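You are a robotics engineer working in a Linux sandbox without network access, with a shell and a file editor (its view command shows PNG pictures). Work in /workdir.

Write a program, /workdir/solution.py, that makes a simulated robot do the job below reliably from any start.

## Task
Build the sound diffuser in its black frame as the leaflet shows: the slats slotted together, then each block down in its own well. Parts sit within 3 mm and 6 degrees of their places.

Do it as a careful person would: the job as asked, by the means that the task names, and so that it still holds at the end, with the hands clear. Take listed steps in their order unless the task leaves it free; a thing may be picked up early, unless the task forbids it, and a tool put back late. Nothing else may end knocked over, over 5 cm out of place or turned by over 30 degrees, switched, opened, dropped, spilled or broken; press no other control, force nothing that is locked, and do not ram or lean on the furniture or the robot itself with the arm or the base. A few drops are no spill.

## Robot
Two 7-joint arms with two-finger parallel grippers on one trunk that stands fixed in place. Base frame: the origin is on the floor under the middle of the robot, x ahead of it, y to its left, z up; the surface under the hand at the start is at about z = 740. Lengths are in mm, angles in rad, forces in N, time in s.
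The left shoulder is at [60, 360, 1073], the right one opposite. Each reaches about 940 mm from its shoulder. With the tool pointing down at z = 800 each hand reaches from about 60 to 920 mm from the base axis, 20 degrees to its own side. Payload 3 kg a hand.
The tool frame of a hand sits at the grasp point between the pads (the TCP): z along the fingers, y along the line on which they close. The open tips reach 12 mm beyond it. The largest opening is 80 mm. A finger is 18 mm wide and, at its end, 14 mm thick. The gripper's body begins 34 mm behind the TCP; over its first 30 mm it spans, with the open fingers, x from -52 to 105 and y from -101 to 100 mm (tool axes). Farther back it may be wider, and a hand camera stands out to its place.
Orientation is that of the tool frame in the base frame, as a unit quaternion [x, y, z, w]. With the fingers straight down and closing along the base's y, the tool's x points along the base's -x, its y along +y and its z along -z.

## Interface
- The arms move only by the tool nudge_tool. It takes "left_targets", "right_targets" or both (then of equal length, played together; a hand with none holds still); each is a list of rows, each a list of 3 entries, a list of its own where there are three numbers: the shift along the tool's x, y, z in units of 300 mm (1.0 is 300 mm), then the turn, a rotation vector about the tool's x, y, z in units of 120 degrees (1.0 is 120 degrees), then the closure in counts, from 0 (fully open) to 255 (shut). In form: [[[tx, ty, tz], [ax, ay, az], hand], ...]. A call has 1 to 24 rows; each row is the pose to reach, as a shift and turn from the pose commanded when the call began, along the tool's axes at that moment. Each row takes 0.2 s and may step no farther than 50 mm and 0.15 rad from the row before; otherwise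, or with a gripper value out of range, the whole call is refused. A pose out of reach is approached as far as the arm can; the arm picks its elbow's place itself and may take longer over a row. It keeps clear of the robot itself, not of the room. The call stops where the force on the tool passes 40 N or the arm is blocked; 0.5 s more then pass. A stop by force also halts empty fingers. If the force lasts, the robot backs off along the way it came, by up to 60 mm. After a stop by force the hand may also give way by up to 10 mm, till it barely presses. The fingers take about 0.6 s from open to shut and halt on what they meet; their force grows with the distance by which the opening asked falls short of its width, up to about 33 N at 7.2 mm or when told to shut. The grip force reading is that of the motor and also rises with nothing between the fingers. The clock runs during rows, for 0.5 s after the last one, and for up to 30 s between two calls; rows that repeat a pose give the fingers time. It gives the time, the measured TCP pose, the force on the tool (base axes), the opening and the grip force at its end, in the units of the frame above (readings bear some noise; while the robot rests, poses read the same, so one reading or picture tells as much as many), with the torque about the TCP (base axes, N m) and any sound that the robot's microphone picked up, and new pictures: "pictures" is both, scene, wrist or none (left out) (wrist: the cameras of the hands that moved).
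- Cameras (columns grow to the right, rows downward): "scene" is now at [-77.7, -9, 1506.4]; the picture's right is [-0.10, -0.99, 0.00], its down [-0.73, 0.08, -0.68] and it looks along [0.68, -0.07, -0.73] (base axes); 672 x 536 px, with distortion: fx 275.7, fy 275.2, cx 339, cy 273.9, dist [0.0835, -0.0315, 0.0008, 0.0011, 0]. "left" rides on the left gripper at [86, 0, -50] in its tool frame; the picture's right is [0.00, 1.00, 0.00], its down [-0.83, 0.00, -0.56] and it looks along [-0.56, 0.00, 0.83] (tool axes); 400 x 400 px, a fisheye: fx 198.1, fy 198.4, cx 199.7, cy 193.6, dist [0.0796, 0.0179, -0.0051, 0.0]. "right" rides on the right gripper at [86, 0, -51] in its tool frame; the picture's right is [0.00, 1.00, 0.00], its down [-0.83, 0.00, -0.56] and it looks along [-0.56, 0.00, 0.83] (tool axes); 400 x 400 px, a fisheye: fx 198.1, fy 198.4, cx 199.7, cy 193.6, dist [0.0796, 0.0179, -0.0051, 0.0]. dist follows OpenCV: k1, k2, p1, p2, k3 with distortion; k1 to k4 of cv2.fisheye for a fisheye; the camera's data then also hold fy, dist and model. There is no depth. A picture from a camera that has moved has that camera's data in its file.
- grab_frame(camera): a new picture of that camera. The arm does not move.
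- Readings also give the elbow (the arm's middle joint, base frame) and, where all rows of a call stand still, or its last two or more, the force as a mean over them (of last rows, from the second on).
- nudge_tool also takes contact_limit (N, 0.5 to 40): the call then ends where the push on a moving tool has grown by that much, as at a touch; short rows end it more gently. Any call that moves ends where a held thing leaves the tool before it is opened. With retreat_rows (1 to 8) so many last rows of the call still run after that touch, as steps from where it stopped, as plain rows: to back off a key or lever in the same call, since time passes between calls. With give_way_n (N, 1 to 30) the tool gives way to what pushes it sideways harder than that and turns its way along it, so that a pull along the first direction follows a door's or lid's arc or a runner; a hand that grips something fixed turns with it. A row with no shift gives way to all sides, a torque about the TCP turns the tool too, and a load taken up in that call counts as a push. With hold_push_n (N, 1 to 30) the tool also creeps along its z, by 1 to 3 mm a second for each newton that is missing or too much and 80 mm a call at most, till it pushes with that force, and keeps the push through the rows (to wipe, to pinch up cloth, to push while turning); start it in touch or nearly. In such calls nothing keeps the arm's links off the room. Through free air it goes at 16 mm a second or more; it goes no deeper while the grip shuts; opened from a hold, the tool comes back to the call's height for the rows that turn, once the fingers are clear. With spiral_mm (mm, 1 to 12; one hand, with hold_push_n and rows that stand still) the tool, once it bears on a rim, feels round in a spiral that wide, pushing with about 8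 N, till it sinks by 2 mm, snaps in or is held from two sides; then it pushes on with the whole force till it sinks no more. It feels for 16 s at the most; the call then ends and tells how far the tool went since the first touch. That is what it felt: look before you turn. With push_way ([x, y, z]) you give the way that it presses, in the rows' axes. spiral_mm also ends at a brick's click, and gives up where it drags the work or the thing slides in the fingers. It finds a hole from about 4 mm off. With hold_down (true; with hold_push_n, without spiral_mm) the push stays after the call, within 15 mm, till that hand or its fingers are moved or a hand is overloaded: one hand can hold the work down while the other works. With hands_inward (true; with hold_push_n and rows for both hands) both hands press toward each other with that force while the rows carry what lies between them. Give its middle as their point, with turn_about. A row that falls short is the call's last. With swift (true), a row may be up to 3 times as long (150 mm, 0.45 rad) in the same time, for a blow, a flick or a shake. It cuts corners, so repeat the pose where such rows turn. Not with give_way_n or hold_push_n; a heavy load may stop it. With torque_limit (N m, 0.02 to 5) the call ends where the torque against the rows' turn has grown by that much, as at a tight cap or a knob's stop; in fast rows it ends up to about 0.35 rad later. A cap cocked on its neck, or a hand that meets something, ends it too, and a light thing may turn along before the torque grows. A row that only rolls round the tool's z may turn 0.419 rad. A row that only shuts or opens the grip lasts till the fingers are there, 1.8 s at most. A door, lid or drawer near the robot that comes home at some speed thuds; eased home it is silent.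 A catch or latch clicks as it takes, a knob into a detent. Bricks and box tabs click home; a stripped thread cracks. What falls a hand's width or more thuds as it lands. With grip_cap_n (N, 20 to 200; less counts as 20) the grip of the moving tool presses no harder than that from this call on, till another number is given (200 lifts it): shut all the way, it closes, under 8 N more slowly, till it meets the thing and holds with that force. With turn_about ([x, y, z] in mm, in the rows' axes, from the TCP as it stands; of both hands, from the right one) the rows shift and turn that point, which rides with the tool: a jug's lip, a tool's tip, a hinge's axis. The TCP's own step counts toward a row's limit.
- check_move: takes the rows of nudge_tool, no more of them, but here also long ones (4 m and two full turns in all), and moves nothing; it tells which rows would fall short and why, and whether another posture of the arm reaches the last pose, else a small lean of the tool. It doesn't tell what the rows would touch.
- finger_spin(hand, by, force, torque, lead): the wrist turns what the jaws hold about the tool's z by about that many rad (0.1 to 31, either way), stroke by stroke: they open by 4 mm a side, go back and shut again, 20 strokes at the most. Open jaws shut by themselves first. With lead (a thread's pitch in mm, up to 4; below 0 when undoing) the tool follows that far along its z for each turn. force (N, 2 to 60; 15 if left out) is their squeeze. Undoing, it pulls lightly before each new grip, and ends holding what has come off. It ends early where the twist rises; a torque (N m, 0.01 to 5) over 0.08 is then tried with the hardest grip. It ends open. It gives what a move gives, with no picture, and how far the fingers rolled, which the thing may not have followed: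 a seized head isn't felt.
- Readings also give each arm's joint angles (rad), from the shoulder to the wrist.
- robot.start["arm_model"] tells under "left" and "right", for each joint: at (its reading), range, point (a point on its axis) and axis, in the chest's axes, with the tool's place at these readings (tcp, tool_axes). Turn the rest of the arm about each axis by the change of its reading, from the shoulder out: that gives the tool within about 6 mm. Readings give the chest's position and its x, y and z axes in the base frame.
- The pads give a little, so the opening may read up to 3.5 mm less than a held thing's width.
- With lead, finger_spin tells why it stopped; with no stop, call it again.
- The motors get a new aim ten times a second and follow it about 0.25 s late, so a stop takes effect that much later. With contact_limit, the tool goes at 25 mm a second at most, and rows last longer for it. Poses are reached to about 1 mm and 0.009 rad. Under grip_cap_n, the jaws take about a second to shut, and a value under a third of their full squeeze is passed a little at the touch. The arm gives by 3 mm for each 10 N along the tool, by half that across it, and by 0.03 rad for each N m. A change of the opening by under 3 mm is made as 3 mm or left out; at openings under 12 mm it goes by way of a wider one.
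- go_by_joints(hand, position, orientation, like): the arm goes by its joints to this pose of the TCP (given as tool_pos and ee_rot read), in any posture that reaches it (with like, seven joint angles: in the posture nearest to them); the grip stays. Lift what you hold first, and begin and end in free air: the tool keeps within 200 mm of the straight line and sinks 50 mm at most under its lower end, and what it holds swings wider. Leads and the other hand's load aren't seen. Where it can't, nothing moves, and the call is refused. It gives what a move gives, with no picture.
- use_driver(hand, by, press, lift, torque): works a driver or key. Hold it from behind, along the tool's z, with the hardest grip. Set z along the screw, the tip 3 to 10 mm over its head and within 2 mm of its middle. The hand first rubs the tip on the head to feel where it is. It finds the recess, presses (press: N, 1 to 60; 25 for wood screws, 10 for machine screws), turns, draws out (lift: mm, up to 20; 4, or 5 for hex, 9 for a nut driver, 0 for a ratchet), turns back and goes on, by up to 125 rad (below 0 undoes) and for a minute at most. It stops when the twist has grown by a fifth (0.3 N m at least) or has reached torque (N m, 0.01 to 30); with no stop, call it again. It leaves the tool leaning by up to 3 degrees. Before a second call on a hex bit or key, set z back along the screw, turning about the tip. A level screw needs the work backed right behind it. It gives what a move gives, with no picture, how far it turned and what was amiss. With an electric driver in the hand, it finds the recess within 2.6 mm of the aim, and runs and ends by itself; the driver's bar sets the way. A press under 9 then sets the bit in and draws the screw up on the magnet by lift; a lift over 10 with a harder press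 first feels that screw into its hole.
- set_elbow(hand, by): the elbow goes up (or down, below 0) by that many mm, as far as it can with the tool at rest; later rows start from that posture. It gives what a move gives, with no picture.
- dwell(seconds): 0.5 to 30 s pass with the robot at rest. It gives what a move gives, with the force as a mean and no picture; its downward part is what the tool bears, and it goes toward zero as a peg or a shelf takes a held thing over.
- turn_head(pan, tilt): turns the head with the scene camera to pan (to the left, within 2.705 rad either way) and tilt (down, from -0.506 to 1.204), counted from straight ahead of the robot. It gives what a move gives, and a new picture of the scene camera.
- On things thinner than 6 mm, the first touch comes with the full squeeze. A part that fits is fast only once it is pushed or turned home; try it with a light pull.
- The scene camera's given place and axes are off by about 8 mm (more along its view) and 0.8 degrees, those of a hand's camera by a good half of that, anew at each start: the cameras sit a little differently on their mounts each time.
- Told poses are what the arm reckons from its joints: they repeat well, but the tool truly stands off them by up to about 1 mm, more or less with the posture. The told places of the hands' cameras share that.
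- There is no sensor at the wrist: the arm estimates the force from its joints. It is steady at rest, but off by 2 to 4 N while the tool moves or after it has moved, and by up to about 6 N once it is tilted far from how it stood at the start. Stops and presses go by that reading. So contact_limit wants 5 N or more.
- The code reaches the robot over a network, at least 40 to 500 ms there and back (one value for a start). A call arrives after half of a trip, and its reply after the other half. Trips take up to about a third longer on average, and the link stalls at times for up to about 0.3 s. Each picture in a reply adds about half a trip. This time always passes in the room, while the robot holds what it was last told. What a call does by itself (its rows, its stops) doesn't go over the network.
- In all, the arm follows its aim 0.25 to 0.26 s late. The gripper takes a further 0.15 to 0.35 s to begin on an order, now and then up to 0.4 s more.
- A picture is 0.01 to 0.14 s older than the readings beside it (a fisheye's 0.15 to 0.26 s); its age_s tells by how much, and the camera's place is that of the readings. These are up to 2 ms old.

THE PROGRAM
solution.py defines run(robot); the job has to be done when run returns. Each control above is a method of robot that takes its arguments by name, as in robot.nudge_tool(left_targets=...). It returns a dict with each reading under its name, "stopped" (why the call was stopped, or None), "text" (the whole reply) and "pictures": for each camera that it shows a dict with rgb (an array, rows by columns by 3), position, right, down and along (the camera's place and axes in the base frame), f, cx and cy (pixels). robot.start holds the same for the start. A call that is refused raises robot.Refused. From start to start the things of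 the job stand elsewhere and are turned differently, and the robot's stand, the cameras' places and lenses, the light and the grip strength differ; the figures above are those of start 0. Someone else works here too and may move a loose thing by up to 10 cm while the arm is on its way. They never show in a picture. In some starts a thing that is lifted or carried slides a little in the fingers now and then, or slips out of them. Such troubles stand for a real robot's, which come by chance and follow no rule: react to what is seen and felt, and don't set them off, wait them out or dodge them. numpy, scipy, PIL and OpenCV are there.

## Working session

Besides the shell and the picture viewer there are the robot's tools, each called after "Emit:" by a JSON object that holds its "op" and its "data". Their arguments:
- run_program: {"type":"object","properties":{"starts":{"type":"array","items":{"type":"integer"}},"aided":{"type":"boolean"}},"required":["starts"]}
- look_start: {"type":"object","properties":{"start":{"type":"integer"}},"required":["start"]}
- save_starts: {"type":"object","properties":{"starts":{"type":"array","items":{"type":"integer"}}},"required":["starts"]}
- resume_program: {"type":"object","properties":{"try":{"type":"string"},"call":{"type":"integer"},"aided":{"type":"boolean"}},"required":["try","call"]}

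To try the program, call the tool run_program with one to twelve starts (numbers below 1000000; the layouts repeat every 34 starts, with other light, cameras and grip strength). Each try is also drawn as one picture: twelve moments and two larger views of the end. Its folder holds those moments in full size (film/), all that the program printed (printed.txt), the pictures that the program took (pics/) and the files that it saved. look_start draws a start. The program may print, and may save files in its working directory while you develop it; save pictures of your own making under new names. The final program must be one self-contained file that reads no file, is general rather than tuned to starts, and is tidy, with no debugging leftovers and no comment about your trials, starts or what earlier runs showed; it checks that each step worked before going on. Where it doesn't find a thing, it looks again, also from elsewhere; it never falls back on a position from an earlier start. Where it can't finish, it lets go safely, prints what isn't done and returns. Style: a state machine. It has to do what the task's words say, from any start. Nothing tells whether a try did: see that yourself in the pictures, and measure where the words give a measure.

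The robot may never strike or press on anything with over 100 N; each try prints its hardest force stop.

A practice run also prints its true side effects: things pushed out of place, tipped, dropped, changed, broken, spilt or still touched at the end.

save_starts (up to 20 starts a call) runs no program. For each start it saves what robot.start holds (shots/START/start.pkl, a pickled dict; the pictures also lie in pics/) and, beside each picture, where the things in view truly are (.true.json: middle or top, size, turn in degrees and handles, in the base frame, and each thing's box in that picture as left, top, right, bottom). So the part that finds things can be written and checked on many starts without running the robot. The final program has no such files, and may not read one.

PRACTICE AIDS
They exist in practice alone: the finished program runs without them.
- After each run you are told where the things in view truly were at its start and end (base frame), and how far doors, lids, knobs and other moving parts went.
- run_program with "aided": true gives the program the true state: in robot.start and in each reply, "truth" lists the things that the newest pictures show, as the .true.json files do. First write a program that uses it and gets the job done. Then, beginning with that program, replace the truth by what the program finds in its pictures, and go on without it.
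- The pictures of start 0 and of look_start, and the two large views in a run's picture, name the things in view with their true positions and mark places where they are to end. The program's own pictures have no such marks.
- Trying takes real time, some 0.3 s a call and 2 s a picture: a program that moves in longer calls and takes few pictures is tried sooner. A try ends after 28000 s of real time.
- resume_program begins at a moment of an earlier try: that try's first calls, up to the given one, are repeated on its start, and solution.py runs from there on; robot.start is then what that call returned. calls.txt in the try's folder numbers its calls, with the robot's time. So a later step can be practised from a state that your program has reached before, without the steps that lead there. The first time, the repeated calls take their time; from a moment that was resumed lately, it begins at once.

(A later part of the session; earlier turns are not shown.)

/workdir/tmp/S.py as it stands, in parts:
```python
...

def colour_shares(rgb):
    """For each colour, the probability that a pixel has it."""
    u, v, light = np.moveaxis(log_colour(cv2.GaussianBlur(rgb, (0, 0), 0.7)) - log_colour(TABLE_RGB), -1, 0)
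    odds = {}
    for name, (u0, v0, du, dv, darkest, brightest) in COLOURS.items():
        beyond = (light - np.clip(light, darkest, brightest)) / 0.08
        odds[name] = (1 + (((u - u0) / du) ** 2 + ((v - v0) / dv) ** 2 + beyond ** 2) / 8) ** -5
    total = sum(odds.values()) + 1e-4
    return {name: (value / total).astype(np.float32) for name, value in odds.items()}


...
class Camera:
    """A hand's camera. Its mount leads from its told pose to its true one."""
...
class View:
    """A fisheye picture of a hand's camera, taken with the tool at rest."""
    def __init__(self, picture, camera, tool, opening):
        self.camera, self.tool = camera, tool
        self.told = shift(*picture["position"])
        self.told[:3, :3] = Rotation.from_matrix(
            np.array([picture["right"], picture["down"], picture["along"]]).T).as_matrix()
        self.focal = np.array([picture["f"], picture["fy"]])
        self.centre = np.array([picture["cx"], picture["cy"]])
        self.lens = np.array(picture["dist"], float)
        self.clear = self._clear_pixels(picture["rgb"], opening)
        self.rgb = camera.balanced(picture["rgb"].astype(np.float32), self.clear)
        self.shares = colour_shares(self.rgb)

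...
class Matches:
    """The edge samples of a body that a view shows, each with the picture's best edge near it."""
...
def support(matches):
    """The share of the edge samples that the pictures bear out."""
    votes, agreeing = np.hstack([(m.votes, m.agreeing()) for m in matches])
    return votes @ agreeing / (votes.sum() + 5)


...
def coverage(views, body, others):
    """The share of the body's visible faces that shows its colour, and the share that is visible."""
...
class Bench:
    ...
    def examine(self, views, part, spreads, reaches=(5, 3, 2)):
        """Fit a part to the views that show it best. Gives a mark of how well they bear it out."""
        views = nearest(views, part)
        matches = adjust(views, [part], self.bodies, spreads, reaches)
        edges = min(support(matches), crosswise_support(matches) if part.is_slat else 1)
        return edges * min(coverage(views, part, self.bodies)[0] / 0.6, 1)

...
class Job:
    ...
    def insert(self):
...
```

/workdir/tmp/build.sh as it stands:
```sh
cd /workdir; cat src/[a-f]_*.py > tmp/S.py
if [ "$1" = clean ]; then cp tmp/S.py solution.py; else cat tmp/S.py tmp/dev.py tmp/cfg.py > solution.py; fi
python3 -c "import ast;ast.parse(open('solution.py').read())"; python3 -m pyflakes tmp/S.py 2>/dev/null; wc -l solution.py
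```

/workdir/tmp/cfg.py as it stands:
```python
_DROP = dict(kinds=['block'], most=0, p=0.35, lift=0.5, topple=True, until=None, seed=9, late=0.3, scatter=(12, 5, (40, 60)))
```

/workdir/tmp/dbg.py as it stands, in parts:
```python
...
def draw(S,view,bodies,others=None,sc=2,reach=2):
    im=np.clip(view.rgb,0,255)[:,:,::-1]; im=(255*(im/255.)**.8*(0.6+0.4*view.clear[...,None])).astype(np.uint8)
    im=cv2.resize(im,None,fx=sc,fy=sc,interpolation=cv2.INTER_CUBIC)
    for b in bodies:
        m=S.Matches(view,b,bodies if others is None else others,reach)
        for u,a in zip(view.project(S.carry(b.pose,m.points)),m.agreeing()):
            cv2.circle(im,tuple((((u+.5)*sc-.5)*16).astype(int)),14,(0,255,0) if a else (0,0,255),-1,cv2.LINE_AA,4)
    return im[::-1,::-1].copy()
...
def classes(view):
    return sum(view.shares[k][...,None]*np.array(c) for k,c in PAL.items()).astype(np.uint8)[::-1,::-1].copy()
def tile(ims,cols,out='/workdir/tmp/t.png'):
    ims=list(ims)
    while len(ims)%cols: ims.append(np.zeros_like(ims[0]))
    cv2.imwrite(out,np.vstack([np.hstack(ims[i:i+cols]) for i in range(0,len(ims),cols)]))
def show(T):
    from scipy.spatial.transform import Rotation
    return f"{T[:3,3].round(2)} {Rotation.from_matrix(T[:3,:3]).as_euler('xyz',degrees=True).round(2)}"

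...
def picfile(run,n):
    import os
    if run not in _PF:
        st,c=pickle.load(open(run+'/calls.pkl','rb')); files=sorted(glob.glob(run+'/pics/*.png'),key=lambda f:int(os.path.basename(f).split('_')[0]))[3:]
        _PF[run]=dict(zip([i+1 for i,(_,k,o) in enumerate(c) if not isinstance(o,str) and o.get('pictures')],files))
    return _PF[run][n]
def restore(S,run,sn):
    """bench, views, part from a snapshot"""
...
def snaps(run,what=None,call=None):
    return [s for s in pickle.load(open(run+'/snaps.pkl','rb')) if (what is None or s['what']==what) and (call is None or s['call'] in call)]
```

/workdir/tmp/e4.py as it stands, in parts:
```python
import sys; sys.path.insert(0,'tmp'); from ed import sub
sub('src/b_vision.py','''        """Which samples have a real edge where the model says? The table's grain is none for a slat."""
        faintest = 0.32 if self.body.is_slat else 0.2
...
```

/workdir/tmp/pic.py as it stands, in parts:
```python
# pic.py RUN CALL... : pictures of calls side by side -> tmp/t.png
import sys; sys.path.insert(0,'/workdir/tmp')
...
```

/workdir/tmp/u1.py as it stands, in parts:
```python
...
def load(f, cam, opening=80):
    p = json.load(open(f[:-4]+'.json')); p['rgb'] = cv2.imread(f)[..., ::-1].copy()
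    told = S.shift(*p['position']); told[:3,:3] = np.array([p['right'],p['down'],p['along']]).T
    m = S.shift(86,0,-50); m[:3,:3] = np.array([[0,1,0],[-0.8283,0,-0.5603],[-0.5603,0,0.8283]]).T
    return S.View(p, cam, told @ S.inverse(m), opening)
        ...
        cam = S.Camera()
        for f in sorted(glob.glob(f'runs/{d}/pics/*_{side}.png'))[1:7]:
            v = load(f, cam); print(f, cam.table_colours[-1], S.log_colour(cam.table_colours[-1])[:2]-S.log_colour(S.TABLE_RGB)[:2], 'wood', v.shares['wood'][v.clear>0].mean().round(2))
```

```bash
cd /workdir && cat tmp/replay.py | head -60; grep -n "examine white\|^#.*APPROACH" runs/043_start2117/log.txt | sed -n '7,20p'; rm -f tmp/t.png; cat > tmp/u4.py <<'E'
import sys, glob, cv2, numpy as np, pickle
sys.path.insert(0,'tmp'); args=sys.argv[1:]; sys.argv=sys.argv[:1]
import S, u1
PAL=dict(wood=(200,170,110),white=(255,255,255),grey=(120,140,200),black=(0,0,0),orange=(255,100,0),green=(0,170,0),brown=(110,50,30),yellow=(255,255,0))
rows=[]
for a in args:
    d,side,n=a.split(':'); cam=S.Camera(); fs=sorted(glob.glob(f'runs/{d}/pics/*_{side}.png'))[1:]
    for f in fs[:int(n)+1]: v=u1.load(f,cam)
    raw=cv2.imread(f); cls=sum(v.shares[k][...,None]*np.array(c[::-1]) for k,c in PAL.items())+(1-sum(v.shares.values()))[...,None]*np.array([255,0,255])
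    clip=((raw>=250)*255).astype(np.uint8); cv2.putText(raw,f.split('/')[-1],(5,20),0,0.6,(255,0,0),2)
    rows.append(np.vstack([raw,clip,cls.clip(0,255).astype(np.uint8)]))
cv2.imwrite('tmp/t.png',np.hstack(rows))
E
ls runs/043_start2117/pics/*right.png | sed 's/.*\///;s/_right.png//' | tr '\n' ' ' | cut -c1-200; python tmp/u4.py 043_start2117:right:7 043_start2117:right:14 043_start2050:right:5 043_start2118:left:7
```

```text
# replays a run's own program on its recorded replies, with the present add-on
import sys,os,pickle,cv2,json
d=os.path.abspath(sys.argv[1]); st,calls=pickle.load(open(d+'/calls.pkl','rb'))
src=open(d+'/solution.py').read().split('# ======================= development')[0]+open('/workdir/tmp/dev.py').read()
import glob; files=sorted(glob.glob(d+'/pics/*.png'),key=lambda f:int(os.path.basename(f).split('_')[0]))[3:]
class R:
    class Refused(Exception): pass
    start=st; i=0
    def __getattr__(s,n):
        def g(**k):
            nn,kk,o=calls[s.i]; s.i+=1; assert nn==n,(s.i,nn,n)
            if isinstance(o,str): raise s.Refused(o)
            o=dict(o)
            if o.get('pictures'): o['pictures']={h:dict(p,rgb=cv2.imread(files.pop(0))[:,:,::-1].copy()) for h,p in o['pictures'].items()}
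            return o
        return g
os.makedirs('/workdir/tmp/rp',exist_ok=True); os.chdir('/workdir/tmp/rp')
import types; m=types.ModuleType('sol'); sys.modules['sol']=m; exec(src,m.__dict__); m.run(R())
os.system(f'cp snaps.pkl {d}/')
163:#121 t346 APPROACH
186:#141 t400 APPROACH
187:   examine white block 0.47 moved [-0.3 -0.1 -0.6][ 0.  -0.  -0.1]
218:#161 t462 APPROACH
219:   examine white block 0.36 moved [ 0.6  1.4 -0.1][0.  0.  1.2]
249:#179 t534 APPROACH
250:   examine white block 0.8 moved [-0.4 -0.  -0.4][-0.  -0.  -0.8]
268:   examine white block 0.84 moved [-0.3  0.4 -1.7][-0.1 -0.2 -0.2]
271:#195 t572 APPROACH
272:   examine white block 0.8 moved [-0.1  0.2  0.2][-0.1  0.  -0.8]
290:   examine white block 0.85 moved [ 0.2  0.4 -2. ][-0.1 -0.  -0. ]
294:#211 t610 APPROACH
310:#223 t658 APPROACH
326:#236 t730 APPROACH
000 015 016 018 019 021 022 024 177 184 185 186 187 188 196 198 200 202 203 204 206 207 215 216 217 218 220 226 229 235 238 243 246 253 255 261 266 269 274 279 299 304 307 313 316 321 324 330 381 386 
```

View /workdir/tmp/t.png

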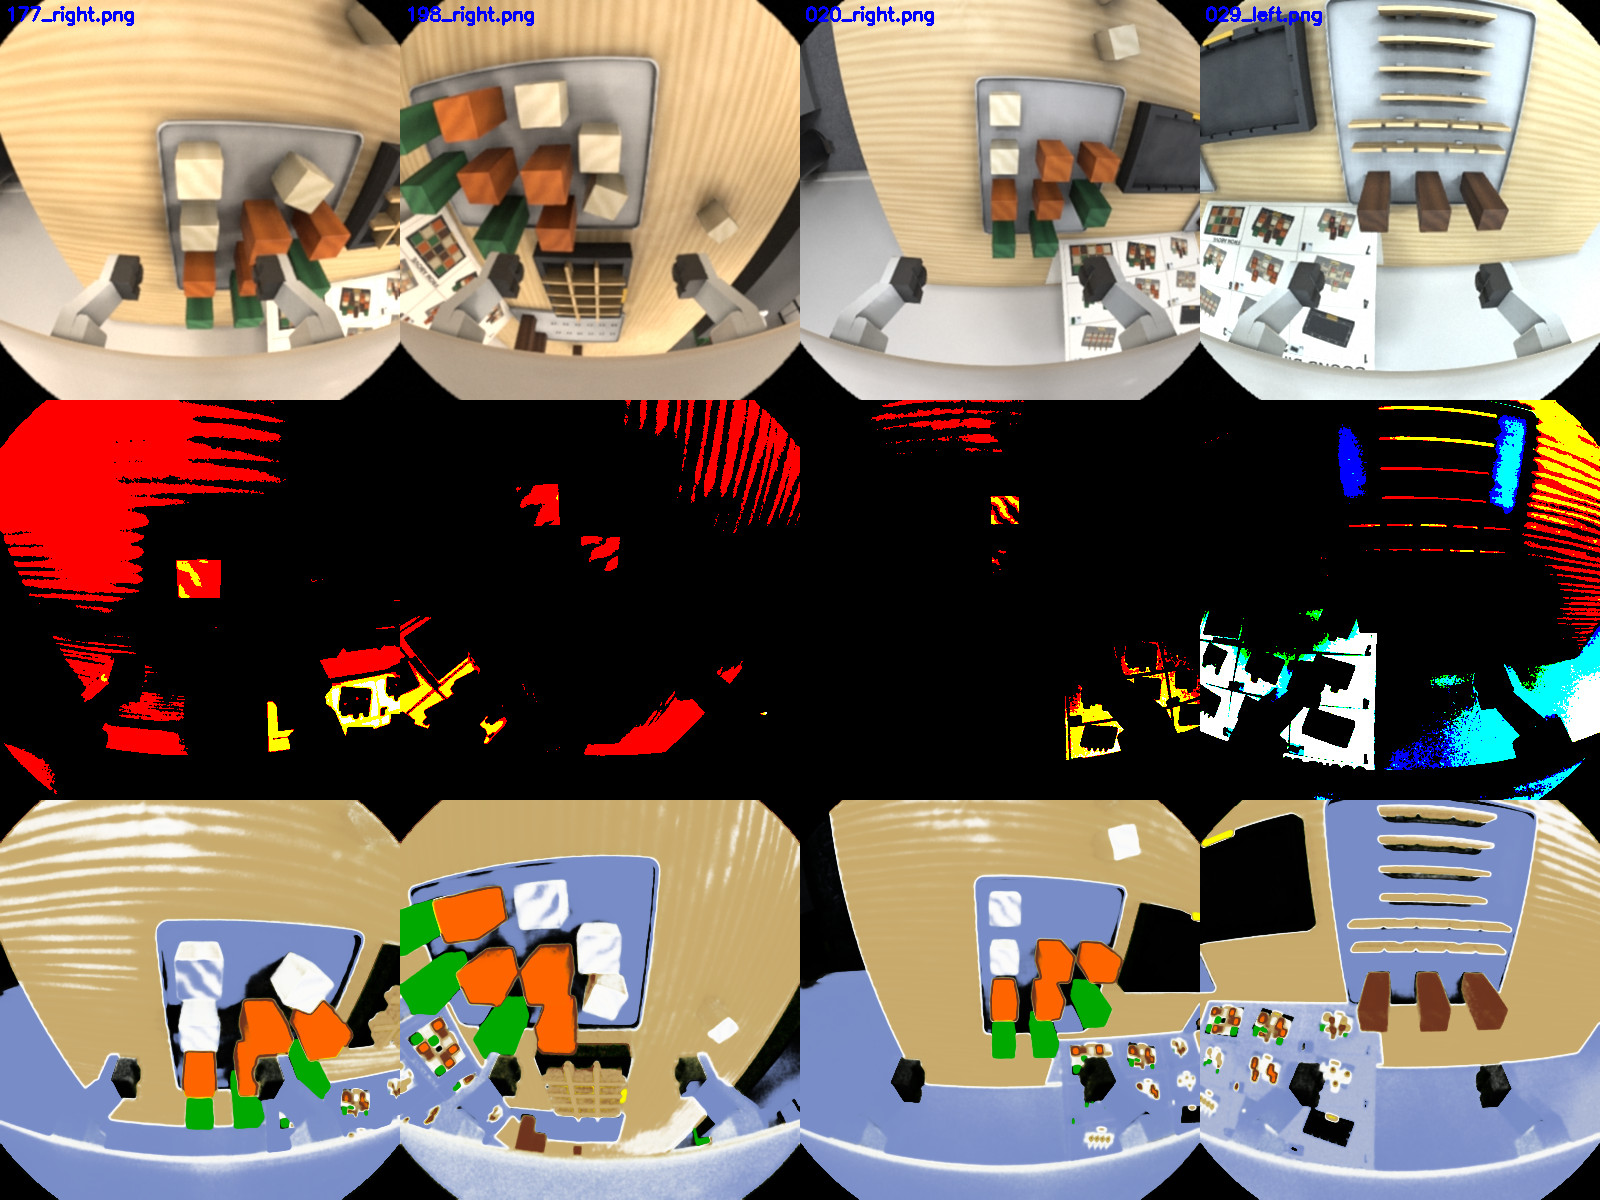

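```bash
cd /workdir && grep -H "leaflet" runs/043_*/log.txt | cut -c1-120; grep -H "leaflet None" runs/0[23]*/log.txt | wc -l; cat tmp/dbg.py | head -50; ls runs/043_start2117
```

```text
runs/043_start164/log.txt:   leaflet [836.3  10.5 740. ][ 0. 28. -0.]
runs/043_start2027/log.txt:   leaflet [837.6 -33.6 740. ][-0.  28.   0.1]
runs/043_start2036/log.txt:   leaflet [834.9  65.2 740. ][-0. 28. -0.]
runs/043_start2050/log.txt:   leaflet [936.7 -80.5 740. ][-0.  28.   0.8]
runs/043_start2079/log.txt:   leaflet [834.   52.1 740. ][ 0.  28.   0.3]
runs/043_start2109/log.txt:   leaflet [ 837.1 -132.4  740. ][ 0.  28.   0.2]
runs/043_start2113/log.txt:   leaflet [837.   67.5 740. ][ 0.  28.   0.2]
runs/043_start2117/log.txt:   leaflet [837.4 -42.6 740. ][ 0. 28.  0.]
runs/043_start2118/log.txt:   leaflet [937.3 -84.7 740. ][ 0.  28.  -0.2]
runs/043_start2124/log.txt:   leaflet [837.2 -83.9 740. ][ 0.  28.   0.1]
runs/043_start2128/log.txt:   leaflet [936.9 -84.8 740. ][-0.  28.  -0.1]
runs/043_start2133/log.txt:   leaflet [887.2 -31.2 740. ][-0. 28. -0.]
0
import sys,json,glob,pickle,time
import numpy as np, cv2
np.set_printoptions(suppress=True,precision=2,linewidth=200)
def pic(path):
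    p=json.load(open(path[:-4]+'.json')); p['rgb']=cv2.imread(path)[:,:,::-1].copy(); return p
def mkview(S,path,cam,opening=80):
    p=pic(path); told=np.eye(4); told[:3,:3]=np.array([p['right'],p['down'],p['along']]).T; told[:3,3]=p['position']
    nom=np.eye(4); nom[:3,:3]=np.array([[0,1,0],[-.827,0,-.562],[-.562,0,.827]]).T; nom[:3,3]=[86,0,-50.5]
    return S.View(p,cam,told@np.linalg.inv(nom),opening)
def draw(S,view,bodies,others=None,sc=2,reach=2):
    im=np.clip(view.rgb,0,255)[:,:,::-1]; im=(255*(im/255.)**.8*(0.6+0.4*view.clear[...,None])).astype(np.uint8)
    im=cv2.resize(im,None,fx=sc,fy=sc,interpolation=cv2.INTER_CUBIC)
    for b in bodies:
        m=S.Matches(view,b,bodies if others is None else others,reach)
        for u,a in zip(view.project(S.carry(b.pose,m.points)),m.agreeing()):
            cv2.circle(im,tuple((((u+.5)*sc-.5)*16).astype(int)),14,(0,255,0) if a else (0,0,255),-1,cv2.LINE_AA,4)
    return im[::-1,::-1].copy()
PAL={'wood':(60,140,190),'white':(255,255,255),'grey':(150,150,150),'black':(90,0,0),'orange':(0,100,255),'green':(0,200,0),'brown':(120,0,160),'yellow':(0,255,255)}
def classes(view):
    return sum(view.shares[k][...,None]*np.array(c) for k,c in PAL.items()).astype(np.uint8)[::-1,::-1].copy()
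def tile(ims,cols,out='/workdir/tmp/t.png'):
    ims=list(ims)
    while len(ims)%cols: ims.append(np.zeros_like(ims[0]))
    cv2.imwrite(out,np.vstack([np.hstack(ims[i:i+cols]) for i in range(0,len(ims),cols)]))
def show(T):
    from scipy.spatial.transform import Rotation
    return f"{T[:3,3].round(2)} {Rotation.from_matrix(T[:3,:3]).as_euler('xyz',degrees=True).round(2)}"

_VC={}; _PF={}
def picfile(run,n):
    import os
    if run not in _PF:
        st,c=pickle.load(open(run+'/calls.pkl','rb')); files=sorted(glob.glob(run+'/pics/*.png'),key=lambda f:int(os.path.basename(f).split('_')[0]))[3:]
        _PF[run]=dict(zip([i+1 for i,(_,k,o) in enumerate(c) if not isinstance(o,str) and o.get('pictures')],files))
    return _PF[run][n]
def restore(S,run,sn):
    """bench, views, part from a snapshot"""
    b=S.Bench()
    if sn['frame'] is not None: b.set_frame(sn['frame'].copy())
    if sn['leaflet'] is not None: b.leaflet=S.Body('leaflet',sn['leaflet'])
    for s,p in zip(b.seats,sn['seats']):
        if p is not None: s.part=S.Body(s.kind,p.copy())
    b.loose=[S.Body(k,p.copy()) for k,p in sn['loose']]
    views=[]
    for (n,h),tool,op,mount in sn['views']:
        if (run,n) not in _VC:
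            if len(_VC)>40: _VC.clear()
            cam=S.Camera(); cam.mount=mount; _VC[run,n]=S.View(pic(picfile(run,n)),cam,tool,op); _VC[run,n].tag=(n,h)
        views.append(_VC[run,n])
    part=None
calls.pkl
calls.txt
film
film.png
log.txt
pics
printed.txt
snaps.pkl
solution.py
```

```bash
cd /workdir && sed -n 50,70p tmp/dbg.py; cp tmp/S.py tmp/S043.py; cp -r src tmp/src_043; python - <<'E'
import sys; sys.path.insert(0,'tmp'); from ed import sub
sub('src/b_vision.py', '''def colour_shares(rgb):
    """For each colour, the probability that a pixel has it."""
''', '''def colour_shares(rgb, burnt):
    """For each colour, the probability that a pixel has it. A burnt-out channel may be brighter than it reads."""
    red, green, blue = np.moveaxis(cv2.GaussianBlur(np.float32(0.06) * burnt, (0, 0), 0.7), -1, 0)
''', '''        odds[name] = (1 + (((u - u0) / du) ** 2 + ((v - v0) / dv) ** 2 + beyond ** 2) / 8) ** -5
''', '''        off_u, off_v = u - np.clip(u0, u - green, u + red) , v - np.clip(v0, v - green, v + blue)
        off_u, off_v = np.clip(u0, u - green, u + red) - u0, np.clip(v0, v - green, v + blue) - v0
        odds[name] = (1 + ((off_u / du) ** 2 + (off_v / dv) ** 2 + beyond ** 2) / 8) ** -5
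''', '''        off_u, off_v = u - np.clip(u0, u - green, u + red) , v - np.clip(v0, v - green, v + blue)
''', '', 'self.shares = colour_shares(self.rgb)', 'self.shares = colour_shares(self.rgb, picture["rgb"] >= 250)')
E
cat src/[a-f]_*.py > tmp/S.py; grep -n -A12 "^def colour_shares" tmp/S.py; rm -f tmp/t.png; python tmp/u4.py 043_start2117:right:7 043_start2117:right:14 043_start2050:right:5 043_start2118:left:7
```

```text
    part=None
    if sn['part']: part=b.bodies[sn['part'][2]] if sn['part'][2] is not None else S.Body(sn['part'][0],sn['part'][1].copy())
    return b,views,part
def snaps(run,what=None,call=None):
    return [s for s in pickle.load(open(run+'/snaps.pkl','rb')) if (what is None or s['what']==what) and (call is None or s['call'] in call)]
326:def colour_shares(rgb, burnt):
327-    """For each colour, the probability that a pixel has it. A burnt-out channel may be brighter than it reads."""
328-    red, green, blue = np.moveaxis(cv2.GaussianBlur(np.float32(0.06) * burnt, (0, 0), 0.7), -1, 0)
329-    u, v, light = np.moveaxis(log_colour(cv2.GaussianBlur(rgb, (0, 0), 0.7)) - log_colour(TABLE_RGB), -1, 0)
330-    odds = {}
331-    for name, (u0, v0, du, dv, darkest, brightest) in COLOURS.items():
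332-        beyond = (light - np.clip(light, darkest, brightest)) / 0.08
333-        off_u, off_v = np.clip(u0, u - green, u + red) - u0, np.clip(v0, v - green, v + blue) - v0
334-        odds[name] = (1 + ((off_u / du) ** 2 + (off_v / dv) ** 2 + beyond ** 2) / 8) ** -5
335-    total = sum(odds.values()) + 1e-4
336-    return {name: (value / total).astype(np.float32) for name, value in odds.items()}
337-
338-
```

View /workdir/tmp/t.png

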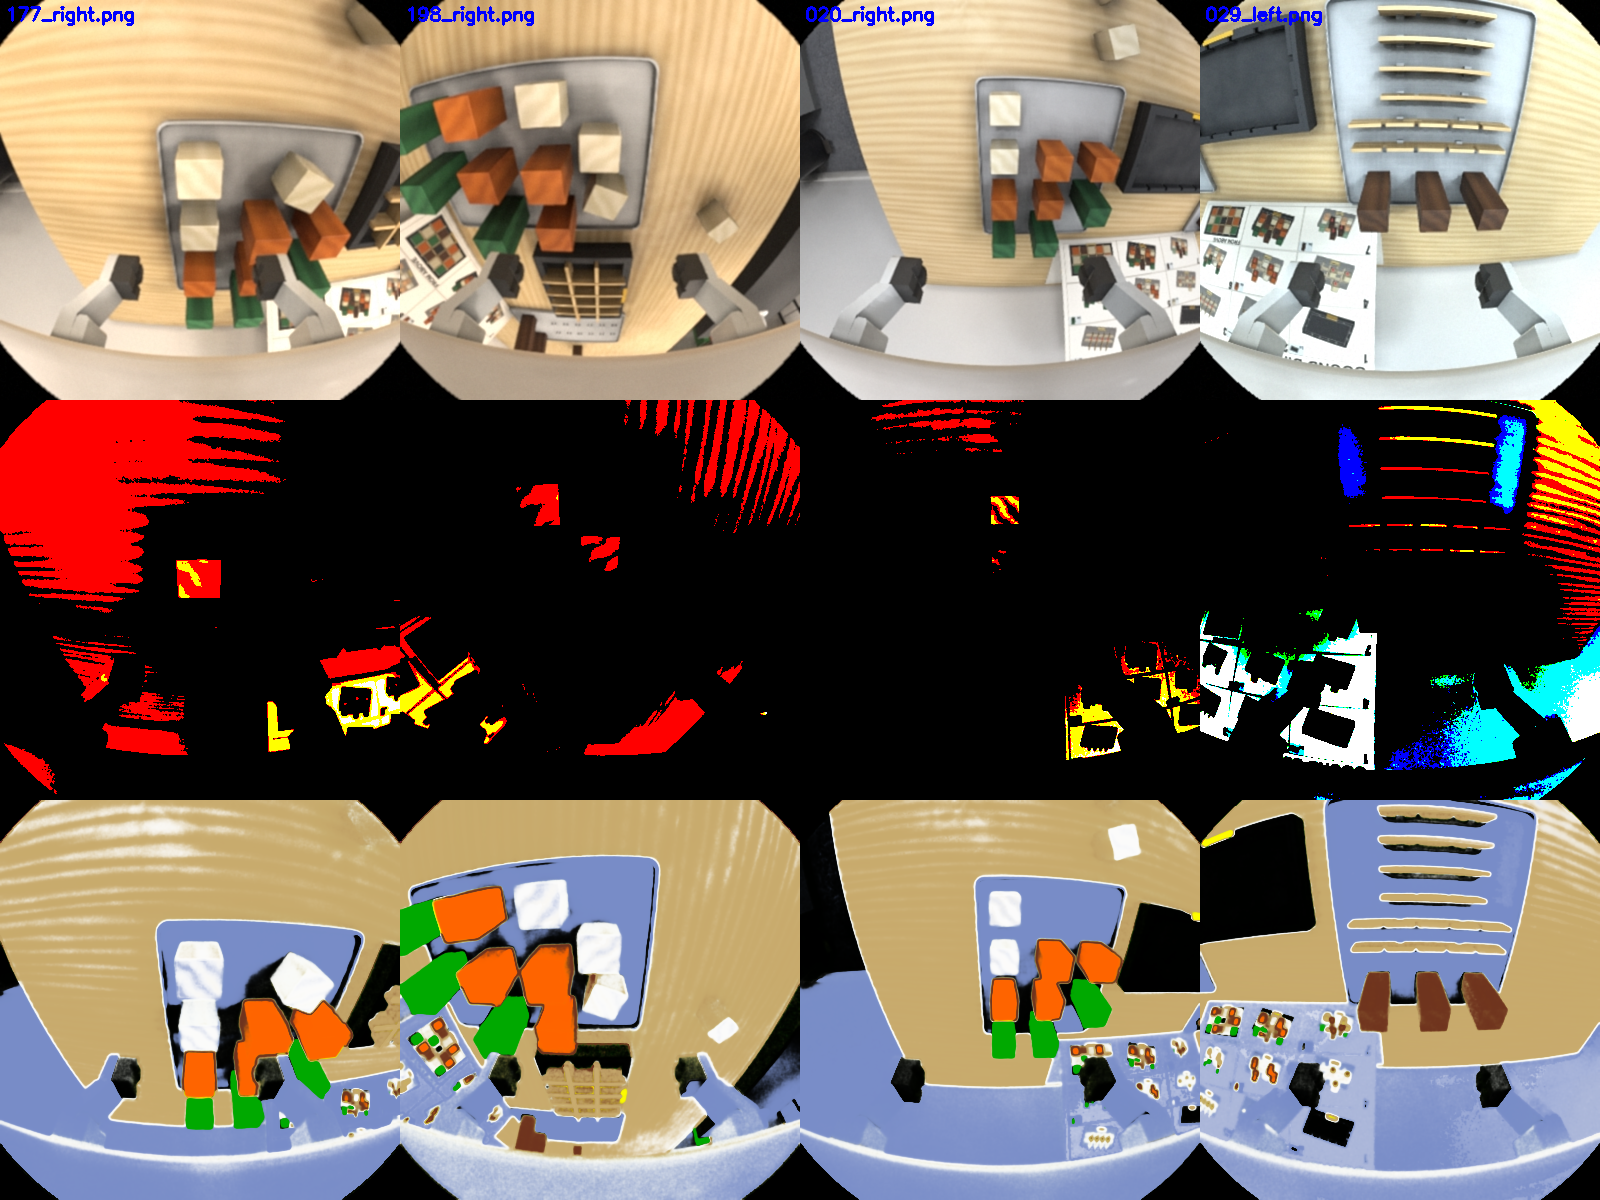

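```bash
cd /workdir && sed 's/np.float32(0.06) \* burnt/np.float32(0.10) * burnt/' tmp/S.py > tmp/V1.py && cat > tmp/u5.py <<'E'
import sys; sys.path.insert(0,'tmp')
import numpy as np, dbg, importlib, glob, pickle, cv2
mods=[importlib.import_module(m) for m in ('S043','S','V1')]
for run in ['runs/043_start2117','runs/043_start2118','runs/043_start2050']:
    sns=dbg.snaps(run); res=[]
    for S in mods:
        cams={'left':S.Camera(),'right':S.Camera()}; cache={}; r=[]
        for sn in sns:
            if sn['what']!='examine' or sn['part'][2] is None or len(sn['views'])!=1: 
                for (n,h),tool,op,mount in sn['views']:
                    if n not in cache and len(cams[h].table_colours)<8: cache[n]=1; S.View(dbg.pic(dbg.picfile(run,n)),cams[h],tool,op)
                continue
            (n,h),tool,op,mount=sn['views'][0]; cams[h].mount=mount
            dbg._VC.clear(); dbg._VC[run,n]=S.View(dbg.pic(dbg.picfile(run,n)),cams[h],tool,op)
            b,views,part=dbg.restore(S,run,sn); r.append((sn['call'],part.kind,b.examine(views,part,*sn['extra'])))
        res.append(r)
    print(run,len(res[0]),'min',[round(min(x[2] for x in r),2) for r in res],'mean',[round(np.mean([x[2] for x in r]),3) for r in res])
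    for a,b,c in zip(*res):
        if abs(a[2]-b[2])>0.03 or abs(a[2]-c[2])>0.03 or a[2]<0.55: print('   ',a[0],a[1],round(a[2],2),round(b[2],2),round(c[2],2))
E
python tmp/u5.py
```

```text
runs/043_start2117 50 min [np.float64(0.3), np.float64(0.3), np.float64(0.3)] mean [np.float64(0.816), np.float64(0.822), np.float64(0.822)]
    142 white block 0.61 0.87 0.87
    162 white block 0.3 0.3 0.3
runs/043_start2118 43 min [np.float64(0.74), np.float64(0.74), np.float64(0.74)] mean [np.float64(0.859), np.float64(0.859), np.float64(0.859)]
runs/043_start2050 43 min [np.float64(0.79), np.float64(0.79), np.float64(0.79)] mean [np.float64(0.88), np.float64(0.88), np.float64(0.88)]
```

```bash
cd /workdir && sed -n 186,250p runs/043_start2117/log.txt | grep -v "^      .*\(orange\|green\|brown\)" | cut -c1-200; rm -f tmp/t.png; cat > tmp/u6.py <<'E'
import sys; sys.path.insert(0,'tmp')
import numpy as np, dbg, S, cv2
run='runs/043_start2117'; ims=[]
for sn in dbg.snaps(run,'examine',[162]):
    b,views,part=dbg.restore(S,run,sn); m=b.examine(views,part,*sn['extra']); print(m, dbg.show(part.pose), S.coverage(views,part,b.bodies), S.support([S.Matches(views[0],part,b.bodies,2)]))
    ims+= [dbg.draw(S,views[0],[part],b.bodies), cv2.resize(dbg.classes(views[0]),None,fx=2,fy=2)]
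dbg.tile(ims,2)
E
python tmp/u6.py
```

```text
#141 t400 APPROACH
   examine white block 0.47 moved [-0.3 -0.1 -0.6][ 0.  -0.  -0.1]
#142 t404 GRASP
   touch 7 STOP short of end [-0.8 -0.7 15.5] F [0.3, -1.4, 1.7] T [0.22, 0.1, 0.06]
!!! TROUBLE the fingers have met something near the white block
   width 58.0
#145 t410 RECOVER
#147 t414 SURVEY
   frame 0.72 [609.4 -39.6 741.6][ 0.  -0.   0.2]
   parts 
      white block [ 577.9 -277.2  764.6][-0. -0. 67.] 0.83 
      white block [ 409.2 -226.6  766.1][-0.  -0.  50.4] 0.68 
      white block [ 635.7 -380.   765.3][ 0.  -0.   1.2] 0.85 
      missing {'white block': 1}
   cpu 12
#156 t440 LOOK_CLOSER
   joints left [-15.0, 263.0, 1375.9]
   guess white block [ 583.6 -334.1  764.3][-0.  -0.  -1.3] 0.87 of 9
   judged 0.88 ['white block [ 583.2 -334.4  765.1][ 0.1  0.1 -1.1] 0.88'] missing {}
#160 t462 LOOK_CLOSER
#160 t462 PLAN
== right white block, row 1, column 2 from [ 409.2 -226.6  766.1][  0.   -0.  -39.6] to [654.2   5.5 782.1][ 0.  -0.   0.2] grip [ 0.   0.  20.5][ 0. -0.  0.] cost 1.0 open 58 slant 0
#161 t462 APPROACH
   examine white block 0.36 moved [ 0.6  1.4 -0.1][0.  0.  1.2]
!!! TROUBLE the white block is not where it was
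#162 t470 RECOVER
#163 t472 SURVEY
   frame 0.75 [608.9 -39.7 741.7][ 0.  -0.   0.1]
   parts 
      white block [ 577.9 -277.5  764.6][-0.  -0.  67.2] 0.85 
      white block [ 584.  -334.4  764.8][ 0.1  0.1 -1.6] 0.71 
      missing {'white block': 2}
   cpu 14
#172 t499 LOOK_CLOSER
   joints left [-15.0, 262.0, 1375.1]
   guess white block [ 635.8 -379.9  765.4][ 0. -0.  1.] 0.77 of 18
   judged 0.83 ['white block [ 636.7 -380.1  765. ][ 0.  -3.8  0.1] 0.84'] missing {'white block': 1}
#176 t524 LOOK_CLOSER
   guess white block [ 410.7 -225.4  761.4][-0.   0.  52.2] 0.84 of 11
   judged 0.83 ['white block [ 410.9 -225.4  761.1][-0.   0.  52.1] 0.83'] missing {}
#178 t534 LOOK_CLOSER
#178 t534 PLAN
== right white block, row 1, column 2 from [ 410.9 -225.4  761.1][ -0.   -0.  -37.9] to [653.9   5.3 782.2][ 0.  -0.   0.1] grip [ 0.   0.  20.5][  0.  -0. 180.] cost 1.0 open 58 slant 0
#179 t534 APPROACH
   examine white block 0.8 moved [-0.4 -0.  -0.4][-0.  -0.  -0.8]
0.3521569387850604 [ 410.31 -225.74  766.02] [  0.     0.   -38.14] (np.float64(0.9494012656542332), np.float64(1.0)) 0.35211392696954913
```

View /workdir/tmp/t.png

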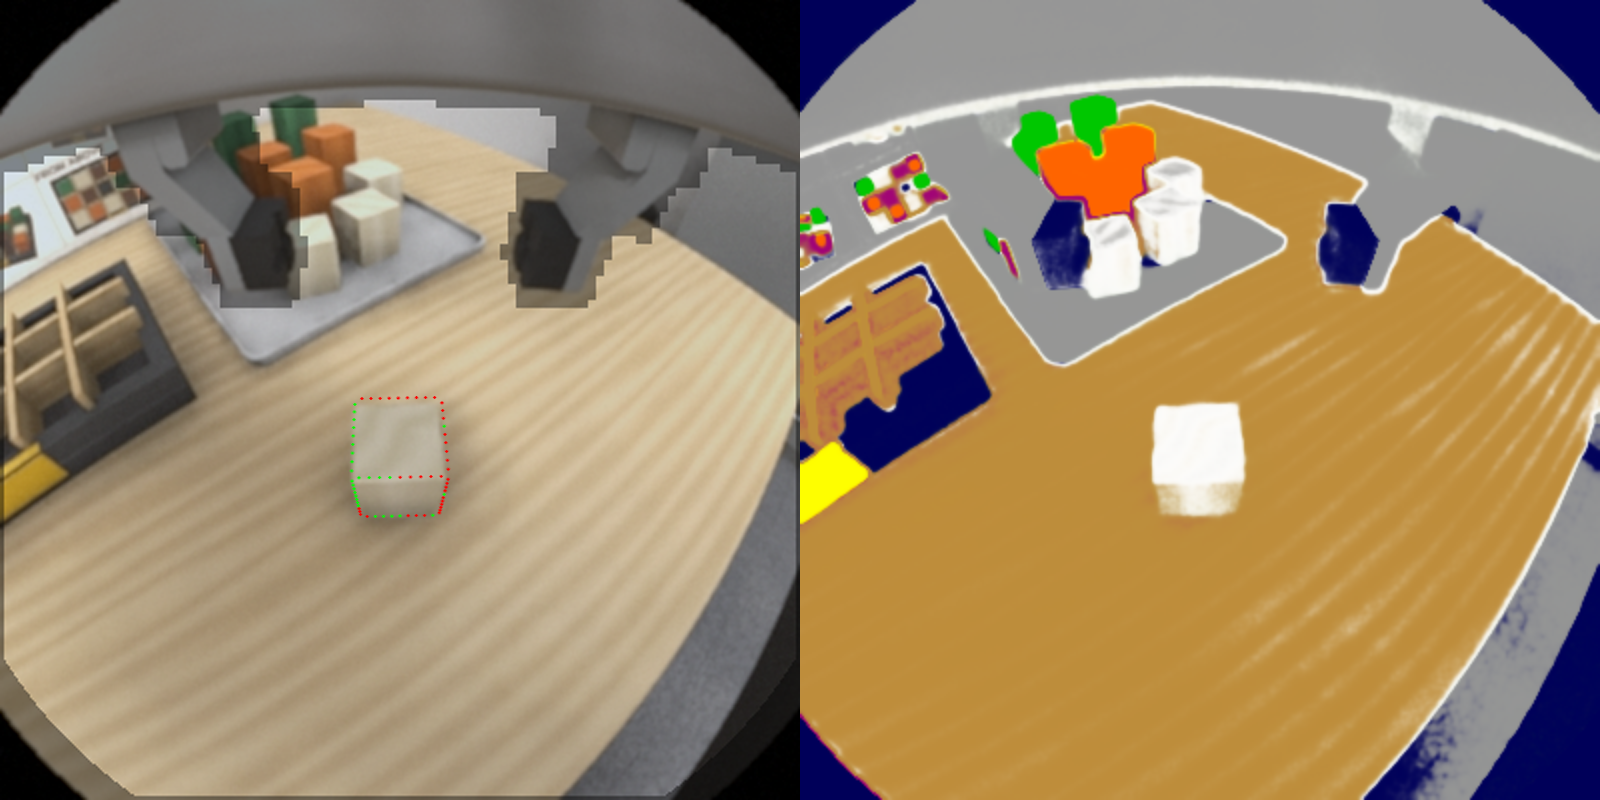

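```bash
cd /workdir && sh tmp/build.sh clean && diff tmp/solution_034.py solution.py; awk 'length>120' solution.py | wc -l; grep -n -i "open(\|pickle\|truth\|debug\|TODO\|trial\|start [0-9]" solution.py
```

```text
1845 solution.py
326,327c326,328
< def colour_shares(rgb):
<     """For each colour, the probability that a pixel has it."""
---
> def colour_shares(rgb, burnt):
>     """For each colour, the probability that a pixel has it. A burnt-out channel may be brighter than it reads."""
>     red, green, blue = np.moveaxis(cv2.GaussianBlur(np.float32(0.06) * burnt, (0, 0), 0.7), -1, 0)
332c333,334
<         odds[name] = (1 + (((u - u0) / du) ** 2 + ((v - v0) / dv) ** 2 + beyond ** 2) / 8) ** -5
---
>         off_u, off_v = np.clip(u0, u - green, u + red) - u0, np.clip(v0, v - green, v + blue) - v0
>         odds[name] = (1 + ((off_u / du) ** 2 + (off_v / dv) ** 2 + beyond ** 2) / 8) ** -5
355,356c357,360
<         table = np.median(self.table_colours, 0) if self.table_colours else TABLE_RGB
<         for spread in (0.05, 0.04) if self.table_colours else (0.12, 0.09, 0.07, 0.05, 0.04, 0.04):
---
>         # Whatever the camera's cast, the table is yellower than the white and grey things around it.
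>         yellowness = tints[:, 0] - tints[:, 1]
>         table = np.median(self.table_colours or pixels[lit & (yellowness > np.percentile(yellowness[lit], 70))], 0)
>         for spread in (0.05, 0.04):
377c381
<         self.shares = colour_shares(self.rgb)
---
>         self.shares = colour_shares(self.rgb, picture["rgb"] >= 250)
0
```

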